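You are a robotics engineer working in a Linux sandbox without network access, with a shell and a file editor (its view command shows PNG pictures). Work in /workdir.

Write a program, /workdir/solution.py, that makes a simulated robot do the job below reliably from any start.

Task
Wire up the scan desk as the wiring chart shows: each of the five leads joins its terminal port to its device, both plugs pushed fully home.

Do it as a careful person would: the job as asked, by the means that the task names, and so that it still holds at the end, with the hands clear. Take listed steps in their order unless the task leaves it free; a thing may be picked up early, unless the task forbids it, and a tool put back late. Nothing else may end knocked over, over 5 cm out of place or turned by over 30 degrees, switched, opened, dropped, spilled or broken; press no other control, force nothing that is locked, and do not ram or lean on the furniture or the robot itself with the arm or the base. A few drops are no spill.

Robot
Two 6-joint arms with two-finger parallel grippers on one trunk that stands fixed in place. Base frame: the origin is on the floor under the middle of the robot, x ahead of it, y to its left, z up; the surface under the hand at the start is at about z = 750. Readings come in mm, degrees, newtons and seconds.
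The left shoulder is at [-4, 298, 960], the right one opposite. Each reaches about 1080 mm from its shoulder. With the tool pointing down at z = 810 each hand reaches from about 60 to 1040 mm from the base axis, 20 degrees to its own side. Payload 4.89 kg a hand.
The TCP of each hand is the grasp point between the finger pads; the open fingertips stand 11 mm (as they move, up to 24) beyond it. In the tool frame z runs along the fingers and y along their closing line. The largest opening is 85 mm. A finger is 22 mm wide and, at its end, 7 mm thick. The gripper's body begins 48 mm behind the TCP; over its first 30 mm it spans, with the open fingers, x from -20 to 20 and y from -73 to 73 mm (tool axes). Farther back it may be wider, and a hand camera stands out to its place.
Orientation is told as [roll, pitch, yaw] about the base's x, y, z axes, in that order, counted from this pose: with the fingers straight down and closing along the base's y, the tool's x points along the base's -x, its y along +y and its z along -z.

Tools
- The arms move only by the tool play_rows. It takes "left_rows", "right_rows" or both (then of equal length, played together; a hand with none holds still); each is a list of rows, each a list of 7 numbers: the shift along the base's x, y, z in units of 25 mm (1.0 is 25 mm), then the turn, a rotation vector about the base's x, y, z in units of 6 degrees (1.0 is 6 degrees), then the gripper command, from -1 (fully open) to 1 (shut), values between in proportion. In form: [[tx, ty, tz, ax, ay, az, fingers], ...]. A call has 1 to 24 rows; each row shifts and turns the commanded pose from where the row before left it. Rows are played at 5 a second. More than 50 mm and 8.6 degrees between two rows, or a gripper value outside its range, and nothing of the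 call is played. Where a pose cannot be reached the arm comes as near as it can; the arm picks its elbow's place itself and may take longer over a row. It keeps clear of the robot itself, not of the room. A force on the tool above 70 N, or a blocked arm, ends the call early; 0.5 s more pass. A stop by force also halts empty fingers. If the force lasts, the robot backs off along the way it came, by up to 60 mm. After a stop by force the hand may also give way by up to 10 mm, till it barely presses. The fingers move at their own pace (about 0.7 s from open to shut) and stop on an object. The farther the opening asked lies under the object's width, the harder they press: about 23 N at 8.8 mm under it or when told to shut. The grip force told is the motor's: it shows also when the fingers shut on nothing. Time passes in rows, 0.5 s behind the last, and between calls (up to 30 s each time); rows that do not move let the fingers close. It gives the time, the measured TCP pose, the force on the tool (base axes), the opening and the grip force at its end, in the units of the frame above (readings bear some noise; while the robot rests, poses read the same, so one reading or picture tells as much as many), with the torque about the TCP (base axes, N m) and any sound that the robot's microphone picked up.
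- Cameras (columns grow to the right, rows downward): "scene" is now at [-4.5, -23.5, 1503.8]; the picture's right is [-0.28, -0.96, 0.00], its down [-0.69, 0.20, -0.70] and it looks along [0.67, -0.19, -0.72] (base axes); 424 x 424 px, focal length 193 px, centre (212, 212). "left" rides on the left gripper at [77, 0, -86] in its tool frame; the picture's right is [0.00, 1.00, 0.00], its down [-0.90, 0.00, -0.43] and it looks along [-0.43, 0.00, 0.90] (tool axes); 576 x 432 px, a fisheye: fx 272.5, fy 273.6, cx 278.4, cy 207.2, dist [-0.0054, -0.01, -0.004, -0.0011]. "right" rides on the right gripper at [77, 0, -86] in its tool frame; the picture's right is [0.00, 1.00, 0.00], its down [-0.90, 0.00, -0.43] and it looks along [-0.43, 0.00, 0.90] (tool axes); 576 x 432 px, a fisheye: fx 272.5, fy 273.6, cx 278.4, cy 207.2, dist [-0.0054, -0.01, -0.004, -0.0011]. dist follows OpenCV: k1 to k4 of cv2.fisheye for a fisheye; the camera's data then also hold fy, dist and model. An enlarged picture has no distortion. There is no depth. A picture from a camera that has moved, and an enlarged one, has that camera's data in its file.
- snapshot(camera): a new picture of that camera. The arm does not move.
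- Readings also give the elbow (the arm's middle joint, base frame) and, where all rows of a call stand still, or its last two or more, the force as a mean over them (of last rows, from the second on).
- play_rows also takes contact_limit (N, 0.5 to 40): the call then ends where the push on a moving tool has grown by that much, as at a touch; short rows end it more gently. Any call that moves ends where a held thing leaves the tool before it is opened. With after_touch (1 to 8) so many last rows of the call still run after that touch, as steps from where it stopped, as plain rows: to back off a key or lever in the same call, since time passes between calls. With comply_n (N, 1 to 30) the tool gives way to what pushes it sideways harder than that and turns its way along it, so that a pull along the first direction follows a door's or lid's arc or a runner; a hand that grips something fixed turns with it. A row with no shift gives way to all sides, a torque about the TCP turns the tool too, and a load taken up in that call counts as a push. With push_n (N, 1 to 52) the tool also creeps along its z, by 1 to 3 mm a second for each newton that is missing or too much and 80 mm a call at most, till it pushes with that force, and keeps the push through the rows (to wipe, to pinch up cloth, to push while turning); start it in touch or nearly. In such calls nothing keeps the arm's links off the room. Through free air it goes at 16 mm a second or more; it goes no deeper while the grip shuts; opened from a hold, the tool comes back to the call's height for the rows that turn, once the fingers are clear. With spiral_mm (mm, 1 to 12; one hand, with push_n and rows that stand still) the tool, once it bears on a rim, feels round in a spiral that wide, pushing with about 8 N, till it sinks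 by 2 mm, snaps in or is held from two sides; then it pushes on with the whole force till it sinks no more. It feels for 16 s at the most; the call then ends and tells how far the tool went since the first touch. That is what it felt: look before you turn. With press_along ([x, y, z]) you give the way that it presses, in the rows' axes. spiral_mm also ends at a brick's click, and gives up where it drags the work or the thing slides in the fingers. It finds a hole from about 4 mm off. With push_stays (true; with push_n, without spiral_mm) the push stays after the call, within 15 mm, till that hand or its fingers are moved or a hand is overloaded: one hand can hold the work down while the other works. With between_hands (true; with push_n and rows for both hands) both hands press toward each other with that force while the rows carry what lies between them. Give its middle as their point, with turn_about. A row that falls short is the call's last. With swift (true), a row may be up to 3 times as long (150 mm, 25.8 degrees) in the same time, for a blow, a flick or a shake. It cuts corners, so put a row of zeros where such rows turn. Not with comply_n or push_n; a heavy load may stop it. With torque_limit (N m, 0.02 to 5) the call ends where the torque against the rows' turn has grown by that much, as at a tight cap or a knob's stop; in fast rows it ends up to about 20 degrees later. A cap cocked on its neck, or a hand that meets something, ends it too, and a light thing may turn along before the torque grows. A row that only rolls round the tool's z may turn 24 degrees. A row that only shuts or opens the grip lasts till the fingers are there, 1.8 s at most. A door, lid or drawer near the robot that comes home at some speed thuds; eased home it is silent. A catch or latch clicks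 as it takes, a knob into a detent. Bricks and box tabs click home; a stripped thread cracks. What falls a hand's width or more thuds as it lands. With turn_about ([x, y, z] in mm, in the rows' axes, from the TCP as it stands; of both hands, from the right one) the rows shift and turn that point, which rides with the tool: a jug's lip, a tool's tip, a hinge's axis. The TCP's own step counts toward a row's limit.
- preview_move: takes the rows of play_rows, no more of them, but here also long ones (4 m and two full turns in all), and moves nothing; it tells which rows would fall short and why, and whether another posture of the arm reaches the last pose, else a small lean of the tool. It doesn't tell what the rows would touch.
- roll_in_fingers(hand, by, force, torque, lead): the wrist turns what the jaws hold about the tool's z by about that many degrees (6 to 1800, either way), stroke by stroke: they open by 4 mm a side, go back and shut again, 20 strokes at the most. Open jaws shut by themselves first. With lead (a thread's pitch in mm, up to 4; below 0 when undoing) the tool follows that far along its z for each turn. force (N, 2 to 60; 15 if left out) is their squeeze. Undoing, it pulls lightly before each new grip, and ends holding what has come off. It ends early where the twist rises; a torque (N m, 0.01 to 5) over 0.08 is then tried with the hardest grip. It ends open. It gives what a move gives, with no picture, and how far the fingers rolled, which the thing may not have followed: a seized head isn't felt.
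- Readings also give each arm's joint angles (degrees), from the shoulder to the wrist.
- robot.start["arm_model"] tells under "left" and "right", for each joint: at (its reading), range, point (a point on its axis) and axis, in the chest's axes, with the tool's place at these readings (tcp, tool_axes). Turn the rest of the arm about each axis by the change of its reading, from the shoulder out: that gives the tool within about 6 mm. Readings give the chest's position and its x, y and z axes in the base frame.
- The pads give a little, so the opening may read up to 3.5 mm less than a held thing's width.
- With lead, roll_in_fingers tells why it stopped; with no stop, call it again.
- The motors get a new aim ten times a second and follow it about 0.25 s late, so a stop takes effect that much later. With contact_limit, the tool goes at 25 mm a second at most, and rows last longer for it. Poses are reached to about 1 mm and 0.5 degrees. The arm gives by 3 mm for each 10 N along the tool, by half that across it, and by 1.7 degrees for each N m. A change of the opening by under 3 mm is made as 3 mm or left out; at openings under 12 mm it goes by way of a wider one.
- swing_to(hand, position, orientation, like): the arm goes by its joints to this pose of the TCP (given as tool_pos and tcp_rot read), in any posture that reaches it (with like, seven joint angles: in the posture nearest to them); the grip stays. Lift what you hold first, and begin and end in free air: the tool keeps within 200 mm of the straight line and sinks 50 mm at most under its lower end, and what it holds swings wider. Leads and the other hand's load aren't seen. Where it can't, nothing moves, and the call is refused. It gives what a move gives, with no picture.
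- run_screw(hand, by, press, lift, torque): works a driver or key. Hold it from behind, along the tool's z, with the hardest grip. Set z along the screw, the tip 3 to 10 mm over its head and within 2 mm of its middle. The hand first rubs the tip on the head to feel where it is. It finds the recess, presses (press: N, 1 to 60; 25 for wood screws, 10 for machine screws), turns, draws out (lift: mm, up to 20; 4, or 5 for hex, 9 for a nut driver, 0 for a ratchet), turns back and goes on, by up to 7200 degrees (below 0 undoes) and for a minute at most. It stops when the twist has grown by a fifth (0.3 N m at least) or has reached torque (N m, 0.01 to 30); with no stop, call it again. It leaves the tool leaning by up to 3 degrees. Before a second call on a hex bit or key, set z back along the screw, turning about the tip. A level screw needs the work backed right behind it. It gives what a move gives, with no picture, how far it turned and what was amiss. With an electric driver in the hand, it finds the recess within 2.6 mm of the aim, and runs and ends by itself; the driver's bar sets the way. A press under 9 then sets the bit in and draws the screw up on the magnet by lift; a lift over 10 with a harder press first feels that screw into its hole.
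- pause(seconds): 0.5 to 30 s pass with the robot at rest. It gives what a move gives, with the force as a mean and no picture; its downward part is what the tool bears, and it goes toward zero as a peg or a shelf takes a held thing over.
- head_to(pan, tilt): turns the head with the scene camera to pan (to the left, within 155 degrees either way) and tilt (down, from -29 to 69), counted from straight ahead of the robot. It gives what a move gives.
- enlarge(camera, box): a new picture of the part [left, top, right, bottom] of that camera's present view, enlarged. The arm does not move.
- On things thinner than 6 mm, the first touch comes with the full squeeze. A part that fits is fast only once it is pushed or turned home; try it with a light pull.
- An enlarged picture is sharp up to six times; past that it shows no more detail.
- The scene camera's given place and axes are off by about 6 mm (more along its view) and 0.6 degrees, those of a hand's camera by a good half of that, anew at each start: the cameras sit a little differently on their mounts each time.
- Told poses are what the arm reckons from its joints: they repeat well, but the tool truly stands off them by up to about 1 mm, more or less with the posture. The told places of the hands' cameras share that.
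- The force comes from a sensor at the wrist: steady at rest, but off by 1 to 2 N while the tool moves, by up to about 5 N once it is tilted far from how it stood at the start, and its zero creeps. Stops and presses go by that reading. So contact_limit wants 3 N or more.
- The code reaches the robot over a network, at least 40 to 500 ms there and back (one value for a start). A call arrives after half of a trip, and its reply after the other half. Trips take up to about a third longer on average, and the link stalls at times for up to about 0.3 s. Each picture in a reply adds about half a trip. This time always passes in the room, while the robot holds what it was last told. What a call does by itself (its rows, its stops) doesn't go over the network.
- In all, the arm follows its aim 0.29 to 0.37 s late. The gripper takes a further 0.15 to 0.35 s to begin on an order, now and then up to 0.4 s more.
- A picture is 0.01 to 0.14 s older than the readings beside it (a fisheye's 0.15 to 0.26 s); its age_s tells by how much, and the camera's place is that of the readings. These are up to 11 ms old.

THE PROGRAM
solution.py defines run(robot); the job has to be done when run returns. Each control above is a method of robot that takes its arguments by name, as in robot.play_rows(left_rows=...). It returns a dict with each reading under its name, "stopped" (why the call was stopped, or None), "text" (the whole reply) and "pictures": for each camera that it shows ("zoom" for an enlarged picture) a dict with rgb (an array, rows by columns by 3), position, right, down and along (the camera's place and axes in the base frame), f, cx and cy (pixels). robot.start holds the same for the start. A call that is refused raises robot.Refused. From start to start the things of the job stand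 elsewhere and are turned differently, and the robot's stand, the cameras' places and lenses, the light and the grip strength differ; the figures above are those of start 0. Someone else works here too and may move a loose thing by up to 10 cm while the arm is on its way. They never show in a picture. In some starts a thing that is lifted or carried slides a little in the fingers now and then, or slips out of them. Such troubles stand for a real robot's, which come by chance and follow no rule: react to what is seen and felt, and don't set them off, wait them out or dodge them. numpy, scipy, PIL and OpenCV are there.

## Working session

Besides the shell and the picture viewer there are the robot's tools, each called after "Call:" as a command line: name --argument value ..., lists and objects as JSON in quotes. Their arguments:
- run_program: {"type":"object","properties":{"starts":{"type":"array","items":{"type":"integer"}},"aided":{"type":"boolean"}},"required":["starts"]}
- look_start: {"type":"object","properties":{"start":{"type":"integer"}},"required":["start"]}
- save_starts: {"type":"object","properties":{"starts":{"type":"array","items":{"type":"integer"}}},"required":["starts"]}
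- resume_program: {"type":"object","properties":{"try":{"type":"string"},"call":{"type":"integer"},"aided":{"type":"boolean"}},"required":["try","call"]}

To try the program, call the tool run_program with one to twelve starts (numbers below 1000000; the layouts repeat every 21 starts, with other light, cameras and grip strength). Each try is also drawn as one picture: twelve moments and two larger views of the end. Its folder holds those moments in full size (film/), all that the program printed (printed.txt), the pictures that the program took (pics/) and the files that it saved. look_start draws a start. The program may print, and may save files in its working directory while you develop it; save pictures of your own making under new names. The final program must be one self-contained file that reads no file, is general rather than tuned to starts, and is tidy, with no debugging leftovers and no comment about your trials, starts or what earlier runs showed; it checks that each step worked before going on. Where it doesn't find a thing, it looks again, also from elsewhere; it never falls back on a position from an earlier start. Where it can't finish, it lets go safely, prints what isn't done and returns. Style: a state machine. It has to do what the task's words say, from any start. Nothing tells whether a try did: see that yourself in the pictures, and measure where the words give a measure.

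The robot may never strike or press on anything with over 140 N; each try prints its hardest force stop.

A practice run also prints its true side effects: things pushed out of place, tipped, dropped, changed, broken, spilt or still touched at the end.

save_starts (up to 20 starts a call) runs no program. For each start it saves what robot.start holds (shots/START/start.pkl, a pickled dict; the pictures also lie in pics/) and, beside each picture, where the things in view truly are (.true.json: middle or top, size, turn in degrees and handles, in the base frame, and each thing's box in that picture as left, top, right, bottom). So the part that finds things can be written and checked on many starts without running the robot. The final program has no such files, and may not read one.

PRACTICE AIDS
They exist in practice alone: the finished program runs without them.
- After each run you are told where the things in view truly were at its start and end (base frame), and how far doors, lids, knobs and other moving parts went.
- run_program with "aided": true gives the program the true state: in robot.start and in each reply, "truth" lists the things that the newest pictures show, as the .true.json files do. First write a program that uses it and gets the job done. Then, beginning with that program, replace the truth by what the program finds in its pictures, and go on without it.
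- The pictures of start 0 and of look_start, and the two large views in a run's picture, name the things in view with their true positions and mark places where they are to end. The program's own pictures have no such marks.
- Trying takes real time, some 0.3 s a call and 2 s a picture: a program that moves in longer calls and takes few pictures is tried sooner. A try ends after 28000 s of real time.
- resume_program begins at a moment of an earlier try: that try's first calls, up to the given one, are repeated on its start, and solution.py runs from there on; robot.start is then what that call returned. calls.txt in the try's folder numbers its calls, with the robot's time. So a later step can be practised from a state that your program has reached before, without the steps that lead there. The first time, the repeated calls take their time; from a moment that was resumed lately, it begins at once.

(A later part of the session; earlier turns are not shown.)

```bash
cd /workdir && ls && ls runs && cat dev/base.py dev/load.py dev/tile.py
```

```text
dev
pics
runs
shots
solution.py
start0
view
002_start1
004_start0
005_start0
005_start1
005_start10
005_start11
005_start2
005_start3
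005_start4
005_start5
005_start6
005_start7
005_start8
005_start9
006_start0
007_start0
008_start0
010_start0
010_start21
010_start42
010_start63
import numpy as np, cv2, pickle
from scipy.spatial.transform import Rotation as Rot
R0=np.diag([-1.,1,-1])
def rot_of(rpy): return Rot.from_euler('xyz',rpy,degrees=True).as_matrix()@R0
class Rig:
    def __init__(s,robot):
        s.r=robot; s.last=robot.start; s.grip={'left':-1,'right':-1}; s.n=0
    def pose(s,h):
        return np.array(s.last[h+'_tool_pos'],float),rot_of(s.last[h+'_tcp_rot'])
    def move(s,h,p,R,grip=None,step=40,turn=7,**kw):
        if grip is not None: s.grip[h]=grip
        p0,Ra=s.pose(h)
        d=np.array(p,float)-p0; rv=Rot.from_matrix(R@Ra.T).as_rotvec(degrees=True)
        n=int(max(1,np.ceil(np.linalg.norm(d)/step),np.ceil(np.linalg.norm(rv)/turn)))
        row=[*map(float,d/n/25),*map(float,rv/n/6),s.grip[h]]
        while n>0:
            k=min(n,24); n-=k
            s.last=s.r.play_rows(**{h+'_rows':[row]*k},**kw)
            if s.last['stopped']: print('stopped',s.last['stopped']); break
        return s.last
    def keep(s,name,pic):
        pickle.dump({'pic':pic,'read':{k:v for k,v in s.last.items() if k!='pictures'}},open(f'{name}.pkl','wb'))
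def project(p,X):
    v=np.asarray(X,float)-p['position']
    x,y,z=v@p['right'],v@p['down'],v@p['along']
    if p.get('model')=='fisheye':
        r=np.hypot(x,y)+1e-9; t=np.arctan2(r,z); k=p['dist']
        td=t*(1+k[0]*t**2+k[1]*t**4+k[2]*t**6+k[3]*t**8)
        return np.stack([p['cx']+p['f']*td*x/r,p['cy']+p['fy']*td*y/r],-1)
    return np.stack([p['cx']+p['f']*x/z,p['cy']+p.get('fy',p['f'])*y/z],-1)
def ray(p,uv):
    uv=np.asarray(uv,float)
    x=(uv[...,0]-p['cx'])/p['f']; y=(uv[...,1]-p['cy'])/p.get('fy',p['f'])
    if p.get('model')=='fisheye':
        td=np.hypot(x,y)+1e-9; t=td.copy(); k=p['dist']
        for _ in range(8): t=td/(1+k[0]*t**2+k[1]*t**4+k[2]*t**6+k[3]*t**8)
        x,y,z=np.sin(t)*x/td,np.sin(t)*y/td,np.cos(t)
    else: z=np.ones_like(x)
    d=x[...,None]*p['right']+y[...,None]*p['down']+z[...,None]*p['along']
    return d/np.linalg.norm(d,axis=-1,keepdims=True)
def zoom(robot,cam,p,X,half):
    u,v=project(p,X); H,W=p['rgb'].shape[:2]
    u=np.clip(u,half,W-half); v=np.clip(v,half,H-half)
    return robot.enlarge(camera=cam,box=[int(u-half),int(v-half),int(u-half)+2*half,int(v-half)+2*half])['pictures']['zoom']
def rectify(p,origin,eu,ev,nu,nv,res):
    a=(np.arange(nu)-(nu-1)/2)*res; b=(np.arange(nv)-(nv-1)/2)*res
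    X=np.asarray(origin,float)+a[None,:,None]*np.asarray(eu,float)+b[:,None,None]*np.asarray(ev,float)
    uv=project(p,X).astype(np.float32)
    return cv2.remap(p['rgb'],uv[...,0],uv[...,1],cv2.INTER_LINEAR)
def brief(r,h):
    return f"t={r['time']} p={r[h+'_tool_pos']} r={r[h+'_tcp_rot']} F={r[h+'_wrist_force']} T={r[h+'_torque']} w={r[h+'_width']} g={r[h+'_grip_force']} {r['stopped'] or ''} {r.get('sound','')}"
def extra(r):
    return [l for l in r['text'].split('\n') if not l.startswith(('time','left_','right_','chest','head','left joints','right joints'))]
def gw(w): return float(np.clip(1-2*w/85,-1,1))
def plugs(r,col=None):
    return [(t['name'][:3],t['centre'],t['yaw']+90,t['tilt'],t['size']) for t in r['truth'] if 'size' in t and (col is None or t['name'].startswith(col))]
LOG=open('log.txt','w')
def log(*a): print(*a,file=LOG,flush=True)
def brief(r,h):
    f=lambda v:' '.join(str(x) for x in v)
    return f"{r['time']} p {f(r[h+'_tool_pos'])} r {f(r[h+'_tcp_rot'])} F {f(r[h+'_wrist_force'])} w {r[h+'_width']}"+(' STOP' if r['stopped'] else '')
import json, cv2, numpy as np
def load(f):
    f=f[:-4] if f.endswith('.png') else f
    p=json.load(open(f+'.json'))
    for k in ('position','right','down','along','dist'):
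        if k in p: p[k]=np.array(p[k],float)
    p['rgb']=cv2.imread(f+'.png')[:,:,::-1].copy()
    return p
import sys, cv2, numpy as np
# tile.py out cols scale rot files...
out,cols,scale,rot=sys.argv[1],int(sys.argv[2]),float(sys.argv[3]),int(sys.argv[4])
ims=[]
for f in sys.argv[5:]:
    im=cv2.imread(f)
    if rot: im=im[::-1,::-1]
    im=cv2.resize(im,None,fx=scale,fy=scale,interpolation=cv2.INTER_CUBIC if scale>1 else cv2.INTER_AREA).copy()
    cv2.putText(im,f.split('/')[-1][:-4],(3,14),0,0.5,(0,255,255),1)
    ims.append(im)
H=max(i.shape[0] for i in ims); W=max(i.shape[1] for i in ims)
ims=[cv2.copyMakeBorder(i,0,H-i.shape[0],0,W-i.shape[1],0) for i in ims]
while len(ims)%cols: ims.append(np.zeros_like(ims[0]))
cv2.imwrite(out,np.vstack([np.hstack(ims[i:i+cols]) for i in range(0,len(ims),cols)]))
```

```bash
cd /workdir && for s in 21 42 63; do echo "=== $s"; cut -c1-260 runs/010_start$s/log.txt | head -70; done; ls runs/010_start63/pics
```

```text
=== 21
9.6 p 852.4 -208.6 776.6 r 0.0 -19.9 -27.0 F -0.2 0.6 0.6 w 17.1  
--- aim [ 883.3 -230.3  815.6] 0 0
[([880.0, -232.0, 794.0], 0.0, 90), ([830.0, -270.0, 755.0], -27.0, 90)]
23.8 p 895.4 -229.1 817.7 r 0.1 -10.7 0.2 F -2.3 -0.6 0.7 w 16.7 STOP ['the right tool went since the first touch: [9.9, 0.4, 2.9]'] stopped in row 3 (right hand): it sank and bears again, or is held from two sides; the commanded pose is now the measured one
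25.0 p 895.3 -229.2 817.7 r 0.2 -10.7 0.3 F -0.9 -0.7 -0.3 w 16.7  
26.2 p 895.1 -229.2 817.6 r 0.2 -11.1 0.3 F 6.5 1.3 -1.8 w 16.7  
27.3 p 895.0 -229.2 817.5 r 0.2 -11.2 0.3 F 11.9 0.1 -1.9 w 16.7  
28.5 p 893.8 -229.3 817.7 r 0.1 -11.4 0.4 F 16.0 1.1 -2.9 w 16.7  
29.7 p 886.2 -229.1 817.2 r 0.0 -10.3 0.3 F -0.1 0.3 -0.1 w 16.7  
31.6 p 867.9 -228.8 817.5 r 0.0 -10.3 0.3 F -0.2 0.3 -0.2 w 16.7  
--- aim [ 883.3 -230.3  815.6] 1.2 0
[([879.0, -231.0, 794.0], 0.0, 93), ([830.0, -270.0, 755.0], -26.0, 90)]
53.7 p 889.9 -230.2 814.4 r 2.4 -20.0 -0.5 F -7.2 1.9 2.8 w 17.1 ['the right tool went since the first touch: [2.9, -1.1, -0.1]'] 
54.8 p 890.0 -230.1 814.4 r 2.4 -19.9 -0.6 F -7.3 2.3 2.7 w 17.1  
56.0 p 889.9 -230.2 814.2 r 2.6 -20.2 -0.6 F 0.6 3.2 1.9 w 17.1  
57.1 p 889.7 -230.2 814.1 r 2.6 -20.5 -0.6 F 6.4 2.8 0.7 w 17.1  
58.3 p 889.4 -230.2 813.9 r 2.6 -20.9 -0.6 F 15.7 3.5 -1.3 w 17.1  
59.5 p 881.5 -231.0 812.8 r 2.9 -20.1 -0.8 F -0.4 0.5 0.4 w 17.1  
61.4 p 864.0 -230.4 813.0 r 2.9 -20.1 -0.8 F -0.4 0.7 0.2 w 17.1  
--- aim [ 883.3 -230.3  815.6] 0 1.5
[([880.0, -232.0, 796.0], 0.0, 91), ([830.0, -270.0, 755.0], -26.0, 90)]
70.8 p 896.5 -229.3 817.2 r 0.8 -14.0 -0.1 F -2.7 -0.4 2.6 w 17.1 STOP ['the right tool went since the first touch: [11.1, 0.7, 0.3]', 'heard: snap'] stopped in row 3 (right hand): it sank and bears again, or is held from two sides; the commanded pose is now t
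72.0 p 896.4 -229.3 817.2 r 0.8 -14.0 -0.1 F -1.6 -0.2 2.0 w 17.1  
73.2 p 896.1 -229.3 817.1 r 0.8 -14.3 -0.1 F 6.2 1.2 -0.6 w 17.1  
74.3 p 895.0 -229.3 817.1 r 0.8 -14.5 -0.2 F 9.2 0.3 -0.3 w 17.1  
75.5 p 890.1 -229.2 817.5 r 0.8 -14.1 -0.1 F 2.7 0.6 0.4 w 17.1  
76.7 p 887.0 -229.3 816.3 r 0.8 -13.8 -0.1 F -0.3 0.3 0.2 w 17.1 ['heard: pop'] 
78.6 p 869.5 -229.2 816.8 r 0.8 -13.9 -0.1 F 0.2 0.4 -0.2 w 17.1  
--- aim [ 883.3 -230.3  815.6] 0 -1.5
[([879.0, -231.0, 792.0], 0.0, 90), ([830.0, -270.0, 755.0], -25.0, 90)]
88.9 p 896.5 -228.5 817.1 r -0.3 -14.1 0.1 F -2.6 -0.6 0.5 w 16.7 STOP ['the right tool went since the first touch: [11.1, 2.1, 2.4]', 'heard: snap'] stopped in row 3 (right hand): it sank and bears again, or is held from two sides; the commanded pose is now t
90.0 p 896.5 -228.5 817.1 r -0.4 -14.2 0.1 F -1.7 -0.7 0.0 w 16.7  
91.2 p 896.2 -228.5 817.0 r -0.4 -14.5 0.0 F 4.3 -1.2 -0.9 w 16.7  
92.4 p 894.9 -228.8 817.0 r -0.4 -14.7 0.0 F 8.8 0.0 -1.1 w 16.7  
93.5 p 891.3 -228.8 817.2 r -0.3 -14.5 0.1 F 2.8 0.4 -1.1 w 16.7  
94.7 p 887.0 -228.7 816.2 r -0.4 -14.1 0.1 F -0.3 0.3 0.1 w 16.7 ['heard: pop'] 
96.7 p 868.7 -228.3 816.5 r -0.4 -14.1 0.1 F -0.1 0.4 -0.1 w 16.7  
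--- aim [ 883.3 -230.3  815.6] -2 1.5
[([879.0, -233.0, 796.0], 0.0, 90), ([830.0, -271.0, 755.0], -25.0, 90)]
109.0 p 896.5 -228.9 817.3 r -0.2 -13.9 0.1 F -3.2 -0.5 -0.2 w 16.7 STOP ['the right tool went since the first touch: [11.3, 3.5, -0.3]', 'heard: snap'] stopped in row 3 (right hand): it sank and bears again, or is held from two sides; the commanded pose is no
110.2 p 896.5 -228.8 817.3 r -0.2 -14.0 0.1 F -1.7 -0.1 -0.2 w 16.7  
111.3 p 896.1 -228.9 817.1 r -0.1 -14.3 0.2 F 5.3 1.1 -1.4 w 16.7  
112.5 p 895.1 -228.9 817.0 r -0.2 -14.5 0.1 F 8.9 0.3 -1.0 w 16.7  
113.7 p 892.6 -229.0 817.4 r -0.1 -14.5 0.2 F 9.3 1.3 -1.6 w 16.7  
114.8 p 886.4 -229.0 816.3 r -0.2 -13.9 0.2 F -0.2 0.3 0.4 w 16.7 ['heard: pop'] 
116.8 p 868.9 -229.1 816.5 r -0.2 -13.9 0.2 F 0.0 0.0 0.0 w 16.7  
--- aim [ 883.3 -230.3  815.6] 2.5 -2
[([880.0, -229.0, 792.0], 0.0, 91), ([830.0, -271.0, 755.0], -24.0, 90)]
129.8 p 894.0 -228.3 818.2 r 0.2 -11.2 -1.3 F -2.3 -0.3 -0.1 w 16.7 STOP ['the right tool went since the first touch: [8.6, -1.1, 5.5]'] stopped in row 3 (right hand): it sank and bears again, or is held from two sides; the commanded pose is now the measured o
131.0 p 894.0 -228.3 818.2 r 0.2 -11.2 -1.3 F -0.9 -0.1 -0.1 w 16.7  
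132.2 p 893.7 -228.3 818.1 r 0.2 -11.6 -1.2 F 6.0 1.4 -1.3 w 16.7  
133.4 p 889.2 -228.1 818.6 r 0.2 -11.2 -1.3 F -0.7 -0.3 1.1 w 16.7  
134.5 p 886.9 -228.4 817.9 r 0.2 -11.1 -1.3 F -0.2 0.2 -0.1 w 16.7  
135.7 p 884.1 -228.7 817.9 r 0.2 -11.2 -1.3 F 0.0 0.3 0.0 w 16.7  
137.7 p 866.5 -228.0 818.2 r 0.2 -11.2 -1.3 F 0.1 0.5 0.1 w 16.7  
=== 42
10.4 p 778.7 -369.0 777.6 r 0.1 -20.0 30.2 F -0.6 0.6 0.2 w 15.1  
--- aim [ 880.3 -275.3  815.1] 0 0
[([879.0, -275.0, 794.0], 0.0, 90), ([848.0, -411.0, 756.0], 43.0, 90)]
26.5 p 891.6 -274.6 816.3 r -0.1 -14.2 0.1 F -3.1 0.5 -0.9 w 14.8 STOP ['the right tool went since the first touch: [8.4, 0.3, 1.9]'] stopped in row 3 (right hand): it sank and bears again, or is held from two sides; the commanded pose is now the measured one
28.0 p 891.6 -274.6 816.2 r -0.1 -14.3 0.1 F -2.3 0.4 -1.4 w 14.8  
29.4 p 891.4 -274.6 816.1 r -0.1 -14.6 0.1 F 4.9 0.4 -1.9 w 14.8  
30.9 p 891.1 -274.7 816.0 r 0.0 -14.8 0.2 F 12.4 2.0 -3.1 w 14.8  
32.4 p 884.5 -275.0 816.7 r -0.1 -14.0 0.1 F -0.4 0.7 -0.1 w 14.8  
33.9 p 881.4 -274.4 815.9 r -0.1 -14.0 0.1 F -0.6 0.0 -0.9 w 14.8  
36.2 p 864.4 -274.4 816.1 r -0.1 -14.0 0.1 F -0.2 0.0 -1.0 w 14.8  
--- aim [ 880.3 -275.3  815.1] 1.2 0
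[([879.0, -275.0, 794.0], 0.0, 91), ([848.0, -411.0, 756.0], 44.0, 90)]
49.2 p 892.3 -274.6 816.1 r -0.3 -13.7 -0.1 F -2.7 0.0 -1.6 w 14.8 STOP ['the right tool went since the first touch: [8.0, -0.1, 1.9]'] stopped in row 3 (right hand): it sank and bears again, or is held from two sides; the commanded pose is now the measured on
50.7 p 892.2 -274.6 816.0 r -0.3 -13.8 -0.1 F -1.6 -0.2 -1.8 w 14.8  
52.2 p 892.0 -274.6 815.9 r -0.3 -14.1 -0.1 F 4.7 -0.2 -2.6 w 14.8  
53.7 p 891.1 -274.9 815.8 r -0.2 -14.3 0.0 F 9.3 1.6 -2.2 w 14.8  
55.2 p 884.8 -274.8 816.6 r -0.2 -13.7 -0.1 F -0.4 0.6 0.4 w 14.8  
56.7 p 882.5 -274.6 815.8 r -0.3 -13.6 -0.1 F 0.0 0.5 -0.9 w 14.8  
59.0 p 865.1 -275.1 816.1 r -0.3 -13.6 -0.1 F -0.6 0.3 -1.0 w 14.8  
--- aim [ 880.3 -275.3  815.1] 0 1.5
[([879.0, -275.0, 796.0], 0.0, 92), ([849.0, -411.0, 756.0], 44.0, 90)]
70.0 p 895.4 -274.9 816.0 r -0.4 -15.3 0.2 F -3.6 0.1 0.8 w 14.8 STOP ['the right tool went since the first touch: [11.0, 0.5, 1.9]', 'heard: snap'] stopped in row 3 (right hand): it sank and bears again, or is held from two sides; the commanded pose is now th
71.5 p 895.3 -274.9 815.9 r -0.3 -15.4 0.2 F -2.2 -0.3 1.2 w 14.8  
73.0 p 895.2 -274.8 815.8 r -0.3 -15.6 0.2 F 5.3 0.0 -1.0 w 14.8  
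74.5 p 894.0 -274.8 815.9 r -0.3 -15.8 0.2 F 9.1 0.9 -1.1 w 14.8  
76.0 p 891.9 -274.7 815.8 r -0.3 -15.8 0.2 F 9.4 1.4 -1.9 w 14.8  
77.5 p 885.4 -275.2 816.3 r -0.3 -15.2 0.2 F -1.6 0.8 0.1 w 14.8 ['heard: pop'] 
79.8 p 868.1 -274.4 815.8 r -0.3 -15.1 0.2 F -0.5 0.4 -1.3 w 14.8  
--- aim [ 880.3 -275.3  815.1] 0 -1.5
[([878.0, -276.0, 792.0], 0.0, 91), ([849.0, -411.0, 756.0], 44.0, 90)]
90.7 p 895.2 -274.9 815.7 r 0.0 -15.7 0.2 F -3.8 -0.1 -0.1 w 14.8 STOP ['the right tool went since the first touch: [10.8, 0.1, 1.9]', 'heard: snap'] stopped in row 3 (right hand): it sank and bears again, or is held from two sides; the commanded pose is now t
92.2 p 895.1 -274.9 815.6 r 0.0 -15.8 0.2 F -2.4 0.0 0.2 w 14.8  
93.7 p 895.0 -274.9 815.5 r 0.0 -16.0 0.2 F 5.3 -0.1 -1.9 w 14.8  
95.1 p 893.6 -275.1 815.5 r 0.1 -16.1 0.3 F 8.8 1.2 -2.2 w 14.8  
96.6 p 891.6 -275.1 815.5 r 0.1 -16.1 0.2 F 9.5 1.2 -1.6 w 14.8  
98.1 p 886.8 -275.0 816.0 r 0.0 -15.8 0.2 F 2.2 -0.1 -0.2 w 14.8  
100.4 p 868.1 -274.8 815.2 r 0.1 -15.6 0.2 F -0.3 0.3 -0.7 w 14.8 ['heard: pop'] 
--- aim [ 880.3 -275.3  815.1] -2 1.5
[([879.0, -277.0, 796.0], 0.0, 91), ([849.0, -411.0, 756.0], 44.0, 90)]
116.8 p 888.0 -275.6 818.6 r 1.8 -11.2 -0.4 F -2.5 0.2 -0.5 w 14.8 STOP ['the right tool went since the first touch: [7.0, 2.0, 2.2]'] stopped in row 3 (right hand): it sank and bears again, or is held from two sides; the commanded pose is now the measured one
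118.3 p 887.9 -275.6 818.6 r 1.8 -11.2 -0.4 F -1.2 0.6 -1.0 w 14.8  
119.8 p 885.7 -275.1 818.5 r 1.9 -11.2 -0.4 F -0.3 0.3 -1.0 w 14.8  
121.3 p 882.9 -275.2 818.5 r 1.9 -11.2 -0.4 F -0.5 0.7 -0.5 w 14.8  
122.8 p 880.9 -276.0 818.3 r 1.9 -11.2 -0.4 F -0.3 0.6 -1.1 w 14.8  
124.2 p 877.9 -275.5 818.1 r 1.9 -11.2 -0.4 F -0.2 0.4 -0.9 w 14.8  
126.5 p 860.2 -276.0 818.9 r 1.9 -11.2 -0.4 F -0.5 0.2 -0.9 w 14.8  
--- aim [ 880.3 -275.3  815.1] 2.5 -2
[([878.0, -273.0, 792.0], 0.0, 90), ([849.0, -411.0, 756.0], 44.0, 90)]
139.3 p 891.1 -275.1 815.7 r 0.3 -17.4 0.1 F -3.5 0.1 -1.9 w 14.8 STOP ['the right tool went since the first touch: [10.1, -2.4, 3.2]'] stopped in row 3 (right hand): it sank and bears again, or is held from two sides; the commanded pose is now the measured on
140.8 p 891.0 -275.1 815.6 r 0.3 -17.5 0.1 F -1.9 0.3 -1.8 w 14.8  
142.2 p 891.0 -275.1 815.6 r 0.3 -17.5 0.1 F 4.5 0.3 -2.4 w 14.8  
143.7 p 888.5 -275.0 815.9 r 0.3 -17.4 0.1 F 4.9 0.9 -1.6 w 14.8  
145.2 p 883.9 -274.4 815.7 r 0.4 -17.2 0.1 F -0.5 0.5 0.9 w 14.8  
146.7 p 881.7 -275.1 815.0 r 0.4 -17.0 0.1 F -0.6 0.8 -1.2 w 14.8  
149.0 p 863.6 -274.8 814.6 r 0.4 -17.0 0.1 F -0.9 0.3 -1.1 w 14.8  
=== 63
[([785.0, 14.0, 755.0], -1.0, 90), ([784.0, -52.0, 755.0], -1.0, 90)]
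9.4 p 737.8 15.1 778.3 r 0.0 -0.1 -0.1 F -0.7 -0.5 1.3 w 14.1 STOP  
10.4 p 737.7 15.1 778.6 r 0.0 0.0 -0.1 F -0.4 -0.6 0.7 w 14.1  
[([784.0, 14.0, 756.0], -1.0, 95), ([784.0, -52.0, 755.0], -1.0, 90)]
13.2 p 737.7 15.1 778.8 r 0.0 -0.1 -0.1 F -0.3 0.0 0.6 w 0.0  
[([785.0, 12.0, 756.0], 4.0, 94), ([784.0, -52.0, 755.0], -1.0, 90)]
15.5 p 737.1 14.6 829.0 r 0.0 -0.1 -0.1 F -0.2 -0.2 -1.3 w 0.0  
[([786.0, 12.0, 755.0], 3.0, 90), ([784.0, -52.0, 755.0], -1.0, 90)]
18.3 p 716.2 84.6 828.9 r 0.0 0.0 -0.1 F 0.1 -0.2 -0.7 w 0.0  
[([786.0, 12.0, 755.0], 3.0, 90), ([784.0, -52.0, 755.0], -1.0, 90)]
20.6 p 695.9 84.6 778.3 r 0.0 0.0 -0.1 F 0.6 -0.2 -0.4 w 0.0  
22.2 p 696.0 84.5 778.4 r 0.0 0.0 -0.1 F 0.6 -0.4 -0.2 w 14.1  
24.3 p 696.1 84.2 899.0 r 0.0 0.0 -0.1 F -0.1 -0.3 -0.6 w 14.1  
[([786.0, 12.0, 755.0], 3.0, 90), ([784.0, -52.0, 755.0], -1.0, 90)]
30.6 p 829.7 -270.9 775.6 r 0.1 0.0 -27.3 F -0.7 -0.1 0.0 w 16.8  
37.2 p 792.5 -286.9 775.8 r 61.5 -0.1 -27.2 F -0.3 0.6 2.3 w 16.8 STOP  
38.2 p 792.3 -287.1 776.9 r 61.5 0.0 -27.2 F -0.9 0.6 2.1 w 16.8  
39.8 p 792.8 -286.2 779.5 r 61.9 -0.2 -27.1 F 1.1 4.5 8.4 w 28.8  
41.4 p 776.1 -319.0 795.9 r 61.7 -0.1 -27.2 F -0.5 1.0 1.9 w 30.1  
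43.0 p 776.1 -319.0 875.8 r 61.7 -0.1 -27.2 F -0.9 0.6 1.3 w 30.1  
('red', [807.0, -260.0, 755.0], -22.0, 90, [17.0, 10.0, 47.0])
51.4 p 807.6 -259.5 776.6 r 0.0 0.1 -21.8 F -0.5 -0.3 1.3 w 16.8  
58.0 p 770.3 -277.2 775.7 r 61.9 0.3 -22.6 F -0.2 0.7 2.4 w 16.8 STOP  
59.0 p 770.1 -277.4 776.6 r 61.9 0.3 -22.6 F -0.8 0.7 1.3 w 16.8  
60.6 p 770.6 -275.9 779.8 r 62.2 0.0 -22.5 F -1.0 3.7 8.4 w 29.1  
62.2 p 756.8 -310.3 795.6 r 62.1 0.1 -22.5 F -0.5 1.0 1.2 w 30.1  
63.8 p 757.1 -310.6 875.6 r 62.0 0.1 -22.5 F -0.3 1.1 1.2 w 30.1  
('red', [782.0, -250.0, 755.0], -21.0, 90, [17.0, 10.0, 47.0])
72.5 p 774.7 -247.3 777.4 r 0.2 -19.8 -21.0 F -0.3 -0.1 2.1 w 16.8  
--- aim [ 883.3 -410.3  816.4] 0 0
[([861.0, -214.0, 755.0], 7.0, 90), ([881.0, -410.0, 794.0], 0.0, 90)]
85.6 p 896.0 -410.8 819.5 r -0.2 -11.1 -0.1 F -2.5 -0.8 0.4 w 16.8 STOP ['the right tool went since the first touch: [11.1, -0.6, 3.8]', 'heard: snap'] stopped in row 3 (right hand): it sank and bears again, or is held from two sides; the commanded pose is now
86.8 p 896.0 -410.8 819.5 r -0.2 -11.0 -0.1 F -1.8 -0.5 -0.1 w 16.8  
88.0 p 895.7 -410.8 819.4 r -0.2 -11.3 -0.2 F 4.6 -1.5 -1.4 w 16.8  
89.2 p 894.5 -410.8 819.1 r -0.2 -11.6 -0.2 F 8.5 -1.1 -1.5 w 16.8  
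90.4 p 890.3 -410.9 819.9 r -0.1 -11.3 -0.1 F 2.4 -0.5 2.4 w 16.8  
91.8 p 886.6 -410.6 818.9 r -0.2 -10.9 -0.1 F 0.0 -0.2 0.2 w 16.8 ['heard: pop'] 
93.8 p 868.3 -410.9 818.7 r -0.2 -10.9 -0.1 F -0.6 0.0 0.3 w 16.8  
--- aim [ 883.3 -410.3  816.4] 0 0
[([862.0, -214.0, 755.0], 16.0, 90), ([881.0, -410.0, 794.0], 0.0, 90)]
111.5 p 891.9 -412.1 819.8 r 0.2 -11.4 1.8 F -2.0 -0.1 -0.2 w 16.8 STOP ['the right tool went since the first touch: [6.1, -1.5, 4.0]'] stopped in row 3 (right hand): it sank and bears again, or is held from two sides; the commanded pose is now the measured on
112.8 p 891.8 -412.1 819.8 r 0.2 -11.4 1.8 F -1.4 0.2 -0.1 w 16.8  
114.0 p 891.5 -412.1 819.7 r 0.2 -11.8 1.7 F 5.0 1.1 -1.5 w 16.8  
115.2 p 887.3 -411.9 819.9 r 0.4 -11.4 1.7 F -0.6 -0.1 0.7 w 16.8  
116.4 p 885.0 -412.2 819.2 r 0.4 -11.3 1.7 F -0.4 0.2 -0.3 w 16.8  
117.6 p 882.1 -411.9 819.5 r 0.4 -11.3 1.7 F -0.4 -0.1 0.0 w 16.8  
119.6 p 864.2 -412.1 819.3 r 0.4 -11.4 1.7 F -0.5 0.0 0.2 w 16.8  
000_left.json
000_left.png
000_right.json
000_right.png
000_scene.json
000_scene.png
004_right.json
004_right.png
005_zoom.json
005_zoom.png
009_right.json
009_right.png
011_zoom.json
011_zoom.png
013_right.json
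013_right.png
014_zoom.json
014_zoom.png
016_right.json
016_right.png
018_zoom.json
018_zoom.png
020_right.json
020_right.png
021_zoom.json
021_zoom.png
026_right.json
026_right.png
027_zoom.json
027_zoom.png
043_right.json
043_right.png
044_zoom.json
044_zoom.png
059_right.json
059_right.png
060_zoom.json
060_zoom.png
071_right.json
071_right.png
072_zoom.json
072_zoom.png
085_right.json
085_right.png
086_zoom.json
086_zoom.png
```

```bash
cd /workdir && python dev/tile.py view/t63.png 4 0.6 1 runs/010_start63/pics/{005,011,014,018,027,044,060,072,086}_zoom.png && cat solution.py | head -120 && cat shots/0/*scene.true.json 2>/dev/null | head -60; ls shots/0 shots/0/pics
```

```text
import numpy as np, cv2, pickle
from scipy.spatial.transform import Rotation as Rot
R0=np.diag([-1.,1,-1])
def rot_of(rpy): return Rot.from_euler('xyz',rpy,degrees=True).as_matrix()@R0
class Rig:
    def __init__(s,robot):
        s.r=robot; s.last=robot.start; s.grip={'left':-1,'right':-1}; s.n=0
    def pose(s,h):
        return np.array(s.last[h+'_tool_pos'],float),rot_of(s.last[h+'_tcp_rot'])
    def move(s,h,p,R,grip=None,step=40,turn=7,**kw):
        if grip is not None: s.grip[h]=grip
        p0,Ra=s.pose(h)
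        d=np.array(p,float)-p0; rv=Rot.from_matrix(R@Ra.T).as_rotvec(degrees=True)
        n=int(max(1,np.ceil(np.linalg.norm(d)/step),np.ceil(np.linalg.norm(rv)/turn)))
        row=[*map(float,d/n/25),*map(float,rv/n/6),s.grip[h]]
        while n>0:
            k=min(n,24); n-=k
            s.last=s.r.play_rows(**{h+'_rows':[row]*k},**kw)
            if s.last['stopped']: print('stopped',s.last['stopped']); break
        return s.last
    def keep(s,name,pic):
        pickle.dump({'pic':pic,'read':{k:v for k,v in s.last.items() if k!='pictures'}},open(f'{name}.pkl','wb'))
def project(p,X):
    v=np.asarray(X,float)-p['position']
    x,y,z=v@p['right'],v@p['down'],v@p['along']
    if p.get('model')=='fisheye':
        r=np.hypot(x,y)+1e-9; t=np.arctan2(r,z); k=p['dist']
        td=t*(1+k[0]*t**2+k[1]*t**4+k[2]*t**6+k[3]*t**8)
        return np.stack([p['cx']+p['f']*td*x/r,p['cy']+p['fy']*td*y/r],-1)
    return np.stack([p['cx']+p['f']*x/z,p['cy']+p.get('fy',p['f'])*y/z],-1)
def ray(p,uv):
    uv=np.asarray(uv,float)
    x=(uv[...,0]-p['cx'])/p['f']; y=(uv[...,1]-p['cy'])/p.get('fy',p['f'])
    if p.get('model')=='fisheye':
        td=np.hypot(x,y)+1e-9; t=td.copy(); k=p['dist']
        for _ in range(8): t=td/(1+k[0]*t**2+k[1]*t**4+k[2]*t**6+k[3]*t**8)
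        x,y,z=np.sin(t)*x/td,np.sin(t)*y/td,np.cos(t)
    else: z=np.ones_like(x)
    d=x[...,None]*p['right']+y[...,None]*p['down']+z[...,None]*p['along']
    return d/np.linalg.norm(d,axis=-1,keepdims=True)
def zoom(robot,cam,p,X,half):
    u,v=project(p,X); H,W=p['rgb'].shape[:2]
    u=np.clip(u,half,W-half); v=np.clip(v,half,H-half)
    return robot.enlarge(camera=cam,box=[int(u-half),int(v-half),int(u-half)+2*half,int(v-half)+2*half])['pictures']['zoom']
def rectify(p,origin,eu,ev,nu,nv,res):
    a=(np.arange(nu)-(nu-1)/2)*res; b=(np.arange(nv)-(nv-1)/2)*res
    X=np.asarray(origin,float)+a[None,:,None]*np.asarray(eu,float)+b[:,None,None]*np.asarray(ev,float)
    uv=project(p,X).astype(np.float32)
    return cv2.remap(p['rgb'],uv[...,0],uv[...,1],cv2.INTER_LINEAR)
def brief(r,h):
    return f"t={r['time']} p={r[h+'_tool_pos']} r={r[h+'_tcp_rot']} F={r[h+'_wrist_force']} T={r[h+'_torque']} w={r[h+'_width']} g={r[h+'_grip_force']} {r['stopped'] or ''} {r.get('sound','')}"
def extra(r):
    return [l for l in r['text'].split('\n') if not l.startswith(('time','left_','right_','chest','head','left joints','right joints'))]
def gw(w): return float(np.clip(1-2*w/85,-1,1))
def plugs(r,col=None):
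    return [(t['name'][:3],t['centre'],t['yaw']+90,t['tilt'],t['size']) for t in r['truth'] if 'size' in t and (col is None or t['name'].startswith(col))]
LOG=open('log.txt','w')
def log(*a): print(*a,file=LOG,flush=True)
def brief(r,h):
    f=lambda v:' '.join(str(x) for x in v)
    return f"{r['time']} p {f(r[h+'_tool_pos'])} r {f(r[h+'_tcp_rot'])} F {f(r[h+'_wrist_force'])} w {r[h+'_width']}"+(' STOP' if r['stopped'] else '')
TH=20
def run(robot):
    g=Rig(robot); h='right'
    which={576:0,455:1,456:2,511:3}[int(robot.start['right_tool_pos'][0])]
    def rows(rs,quiet=False,**kw):
        g.last=robot.play_rows(**{h+'_rows':[[r[0]/25,r[1]/25,r[2]/25,0,0,0,g.grip[h]] for r in rs]},**kw)
        if not quiet: log(brief(g.last,h),[e[:260] for e in extra(g.last) if not e.startswith('stopped in row')] or '',(g.last['stopped'] or '')[:0 if 'contact_limit' in kw else 260])
        return g.last
    def look(X,half=40):
        r=robot.snapshot(camera=h); p=r['pictures'][h]; zoom(robot,h,p,X,half); log([x[1:4] for x in plugs(r,col)])
    g.move('left',[500,300,1100],rot_of([0,0,0]))
    if which==3:
        col='gre'
        g.move(h,[760,0,900],rot_of([0,0,0]),grip=gw(14)); look([760,0,755],90)
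        g.move(h,[737,15,790],rot_of([0,0,0])); rows([[0,0,-3]]*6,contact_limit=4); rows([[0,0,1]]); look([760,14,755],80)
        g.grip[h]=1; rows([[0,0,0]]*2); look([760,14,755],80)
        rows([[0,0,10]]*5); look([760,14,785],80)
        rows([[-3,10,0]]*7); look([740,84,785],80)
        rows([[-4,0,-10]]*5); g.grip[h]=gw(14); rows([[0,0,0]]*2); rows([[0,0,20]]*6); look([740,50,755],100)
        # turn the red plug over
        col='red'; c=[830,-271]; hd=-27
        for k in range(2):
            e=np.array([np.cos(np.radians(hd)),np.sin(np.radians(hd)),0])
            P=np.array([*c,776.])
            Ra=rot_of([0,0,hd])
            g.move(h,P+[0,0,60],Ra,grip=gw(30)); g.move(h,P,Ra); g.grip[h]=1; rows([[0,0,0]]*2)
            Rb=Rot.from_rotvec(e*62,degrees=True).as_matrix()@Ra
            g.move(h,P+[-30,0,50],Ra); g.move(h,np.array([*c,790.])+[-30,0,0]-Rb[:,2]*21,Rb)
            rows([[0,0,-3]]*10,contact_limit=4); rows([[0,0,1]])
            g.grip[h]=gw(30); rows([[0,0,0]]*2); z=-Rb[:,2]*10; rows([z]*4); rows([[0,0,20]]*4)
            g.move(h,np.array([*c,880.]),rot_of([0,0,0]),grip=-1)
            r=robot.snapshot(camera=h); zoom(robot,h,r['pictures'][h],[*c,755],80); pl=min(plugs(r,col),key=lambda x:x[1][1]); log(pl); c=pl[1][:2]; hd=pl[2]
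        case=('red',c,hd,[914.5,-410.3,794],9,14.5,755); offs=[(0,0),(0,0)]
    else:
        case=[('pur',[828,-574],-13,[914.5,-320.3,794],12,14,755.5),('red',[860,-212],-27,[914.5,-230.3,794],9,14.5,755),('yel',[786,-364],30,[914.5,-275.3,794],12,13.5,756.5)][which]
        offs=[(0,0),(1.2,0),(0,1.5),(0,-1.5),(-2,1.5),(2.5,-2)]
    col,c,hd,S,tip,sh,ax=case
    e=np.array([np.cos(np.radians(hd)),np.sin(np.radians(hd)),0])
    P=np.array([*c,777.3])+e*(sh-22.2)
    R=rot_of([0,-TH,hd])
    g.move(h,P+[0,0,40],R,grip=gw(30))
    g.move(h,P+[0,0,5],R); g.move(h,P,R)
    g.grip[h]=1; rows([[0,0,0]]*2)
    p0=np.array(g.last[h+'_tool_pos'])
    g.move(h,p0+[-10,0,50],R)
    R=rot_of([0,-TH,0])
    Q=np.array(S)+[-22.2-tip,0,p0[2]-ax]
    g.move(h,Q+[-45,0,10],R,step=20)
    for dy,dz in offs:
        g.move(h,Q+[-10,dy,dz],R,step=20); log('--- aim',Q,dy,dz); rows([[0,0,0]],True); look(np.array(S)+[-22,0,-2],45)
        g.move(h,Q+[-1.5,dy,dz],R,step=3)
        rows([[0,0,0]]*3,push_n=22,spiral_mm=4,press_along=[1,0,0])
        rows([[0,0,0]]*2)
        for i in range(4): rows([[-2.5,0,0],[0,0,0]])
        rows([[-3,0,0]]*6)
shots/0:
pics
start.pkl

shots/0/pics:
000_left.json
000_left.png
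000_left.true.json
000_right.json
000_right.png
000_right.true.json
000_scene.json
000_scene.png
000_scene.true.json
```

View /workdir/view/t63.png

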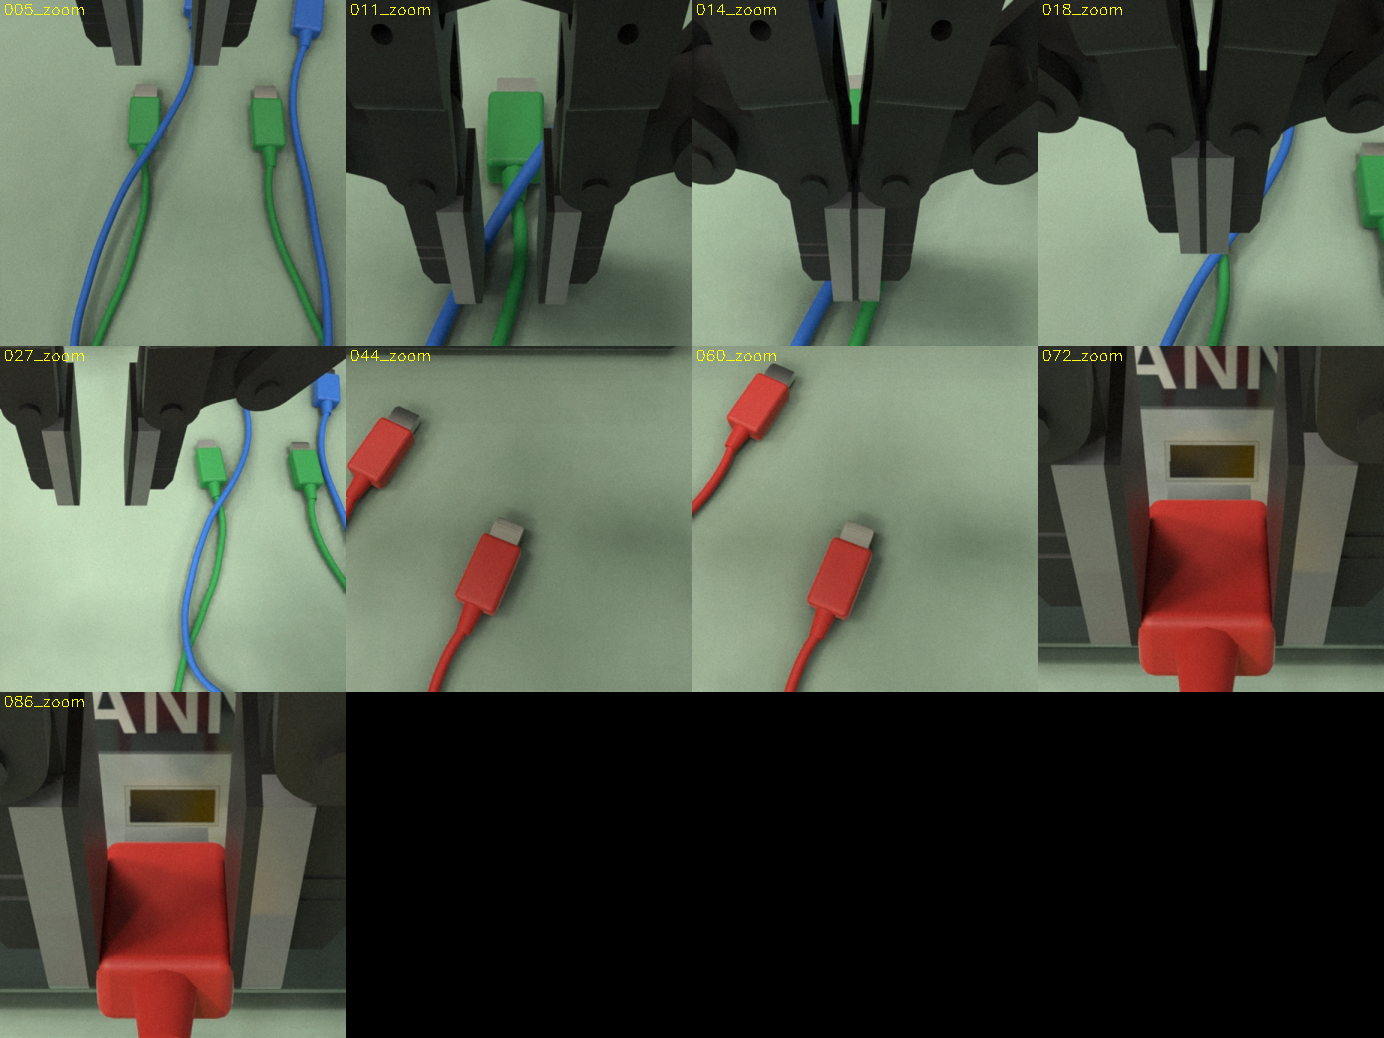

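```bash
cd /workdir
ls runs/005_start0/pics; python dev/tile.py view/t.png 3 1 0 runs/005_start3/pics/{005_scene,006_zoom,007_zoom,008_zoom}.png runs/005_start7/pics/{007_zoom,008_zoom}.png; cat runs/005_start3/pics/007_zoom.json; cat runs/005_start3/calls.txt; cat shots/3/pics/000_scene.true.json | head -c 2500
```

```text
000_left.json
000_left.png
000_right.json
000_right.png
000_scene.json
000_scene.png
005_scene.json
005_scene.png
006_zoom.json
006_zoom.png
007_zoom.json
007_zoom.png
008_zoom.json
008_zoom.png
{"position": [9.1, -8.3, 1528.7], "right": [-0.0861, -0.9963, 0.0], "down": [-0.4984, 0.0431, -0.8659], "along": [0.8626, -0.0745, -0.5003], "f": 974.2, "cx": 258.1, "cy": -12.3, "age_s": 0.03}1 2.6 s play_rows
2 4.3 s play_rows
3 5.6 s head_to
4 5.7 s snapshot
5 5.9 s enlarge
6 6.2 s enlarge
7 6.4 s enlarge
{"time_s": 0.0, "things": [{"name": "green lead", "centre": [702.0, 61.0, 752.0], "corners": [[812.0, 10.0, 755.0], [822.0, 76.0, 755.0], [636.0, 119.0, 752.0], [628.0, 20.0, 752.0]], "top_z": 755.0, "box": [154, 216, 176, 242]}, {"name": "green plug", "centre": [844.0, 72.0, 755.0], "size": [17.0, 10.0, 47.0], "yaw": -99.0, "tilt": 90, "foot_top_z": [750.0, 760.0]}, {"name": "green plug", "centre": [833.0, 7.0, 755.0], "size": [17.0, 10.0, 47.0], "yaw": -99.0, "tilt": 90, "foot_top_z": [750.0, 760.0]}, {"name": "blue lead", "centre": [663.0, -123.0, 754.0], "corners": [[585.0, -187.0, 754.0], [755.0, -145.0, 756.0], [798.0, -62.0, 755.0], [593.0, -86.0, 752.0]], "top_z": 757.0, "box": [182, 214, 210, 237]}, {"name": "blue plug", "centre": [819.0, -59.0, 755.0], "size": [17.0, 10.0, 47.0], "yaw": -82.0, "tilt": 90, "foot_top_z": [750.0, 760.0]}, {"name": "blue plug", "centre": [775.0, -137.0, 755.0], "size": [17.0, 10.0, 47.0], "yaw": -70.0, "tilt": 89, "foot_top_z":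 [750.0, 761.0]}, {"name": "red lead", "centre": [699.0, -219.0, 754.0], "corners": [[635.0, -277.0, 756.0], [818.0, -231.0, 755.0], [812.0, -171.0, 755.0], [617.0, -180.0, 752.0]], "top_z": 757.0, "box": [198, 208, 220, 230]}, {"name": "red plug", "centre": [832.0, -165.0, 755.0], "size": [17.0, 10.0, 47.0], "yaw": -74.0, "tilt": 90, "foot_top_z": [750.0, 760.0]}, {"name": "red plug", "centre": [839.0, -228.0, 755.0], "size": [17.0, 10.0, 47.0], "yaw": -83.0, "tilt": 90, "foot_top_z": [750.0, 760.0]}, {"name": "yellow lead", "centre": [693.0, -329.0, 752.0], "corners": [[629.0, -386.0, 752.0], [808.0, -369.0, 756.0], [812.0, -303.0, 756.0], [617.0, -280.0, 752.0]], "top_z": 756.0, "box": [215, 204, 236, 227]}, {"name": "yellow plug", "centre": [836.0, -305.0, 756.0], "size": [15.0, 13.0, 51.0], "yaw": -94.0, "tilt": 90, "foot_top_z": [750.0, 763.0]}, {"name": "yellow plug", "centre": [831.0, -371.0, 756.0], "size": [15.0, 13.0, 51.0], "yaw": -95.0, "tilt": 90, "foot_top_z": [750.0, 763.0]}, {"name": "purple lead", "centre": [642.0, -538.0, 752.0], "corners": [[746.0, -601.0, 755.0], [764.0, -538.0, 755.0], [582.0, -471.0, 752.0], [568.0, -580.0, 752.0]], "top_z": 755.0, "box": [246, 203, 267, 225]}, {"name": "purple plug", "centre": [787.0, -544.0, 755.0], "size": [11.0, 11.0, 52.0], "yaw": -106.0, "tilt": 90, "foot_top_z": [750.0, 761.0]}, {"name": "purple plug", "centre": [769.0, -607.0, 755.0], "size": [11.0, 11.0, 52.0], "yaw": -106.0, "tilt": 90, "foot_top_z": [750.0, 761.0]}]}
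```

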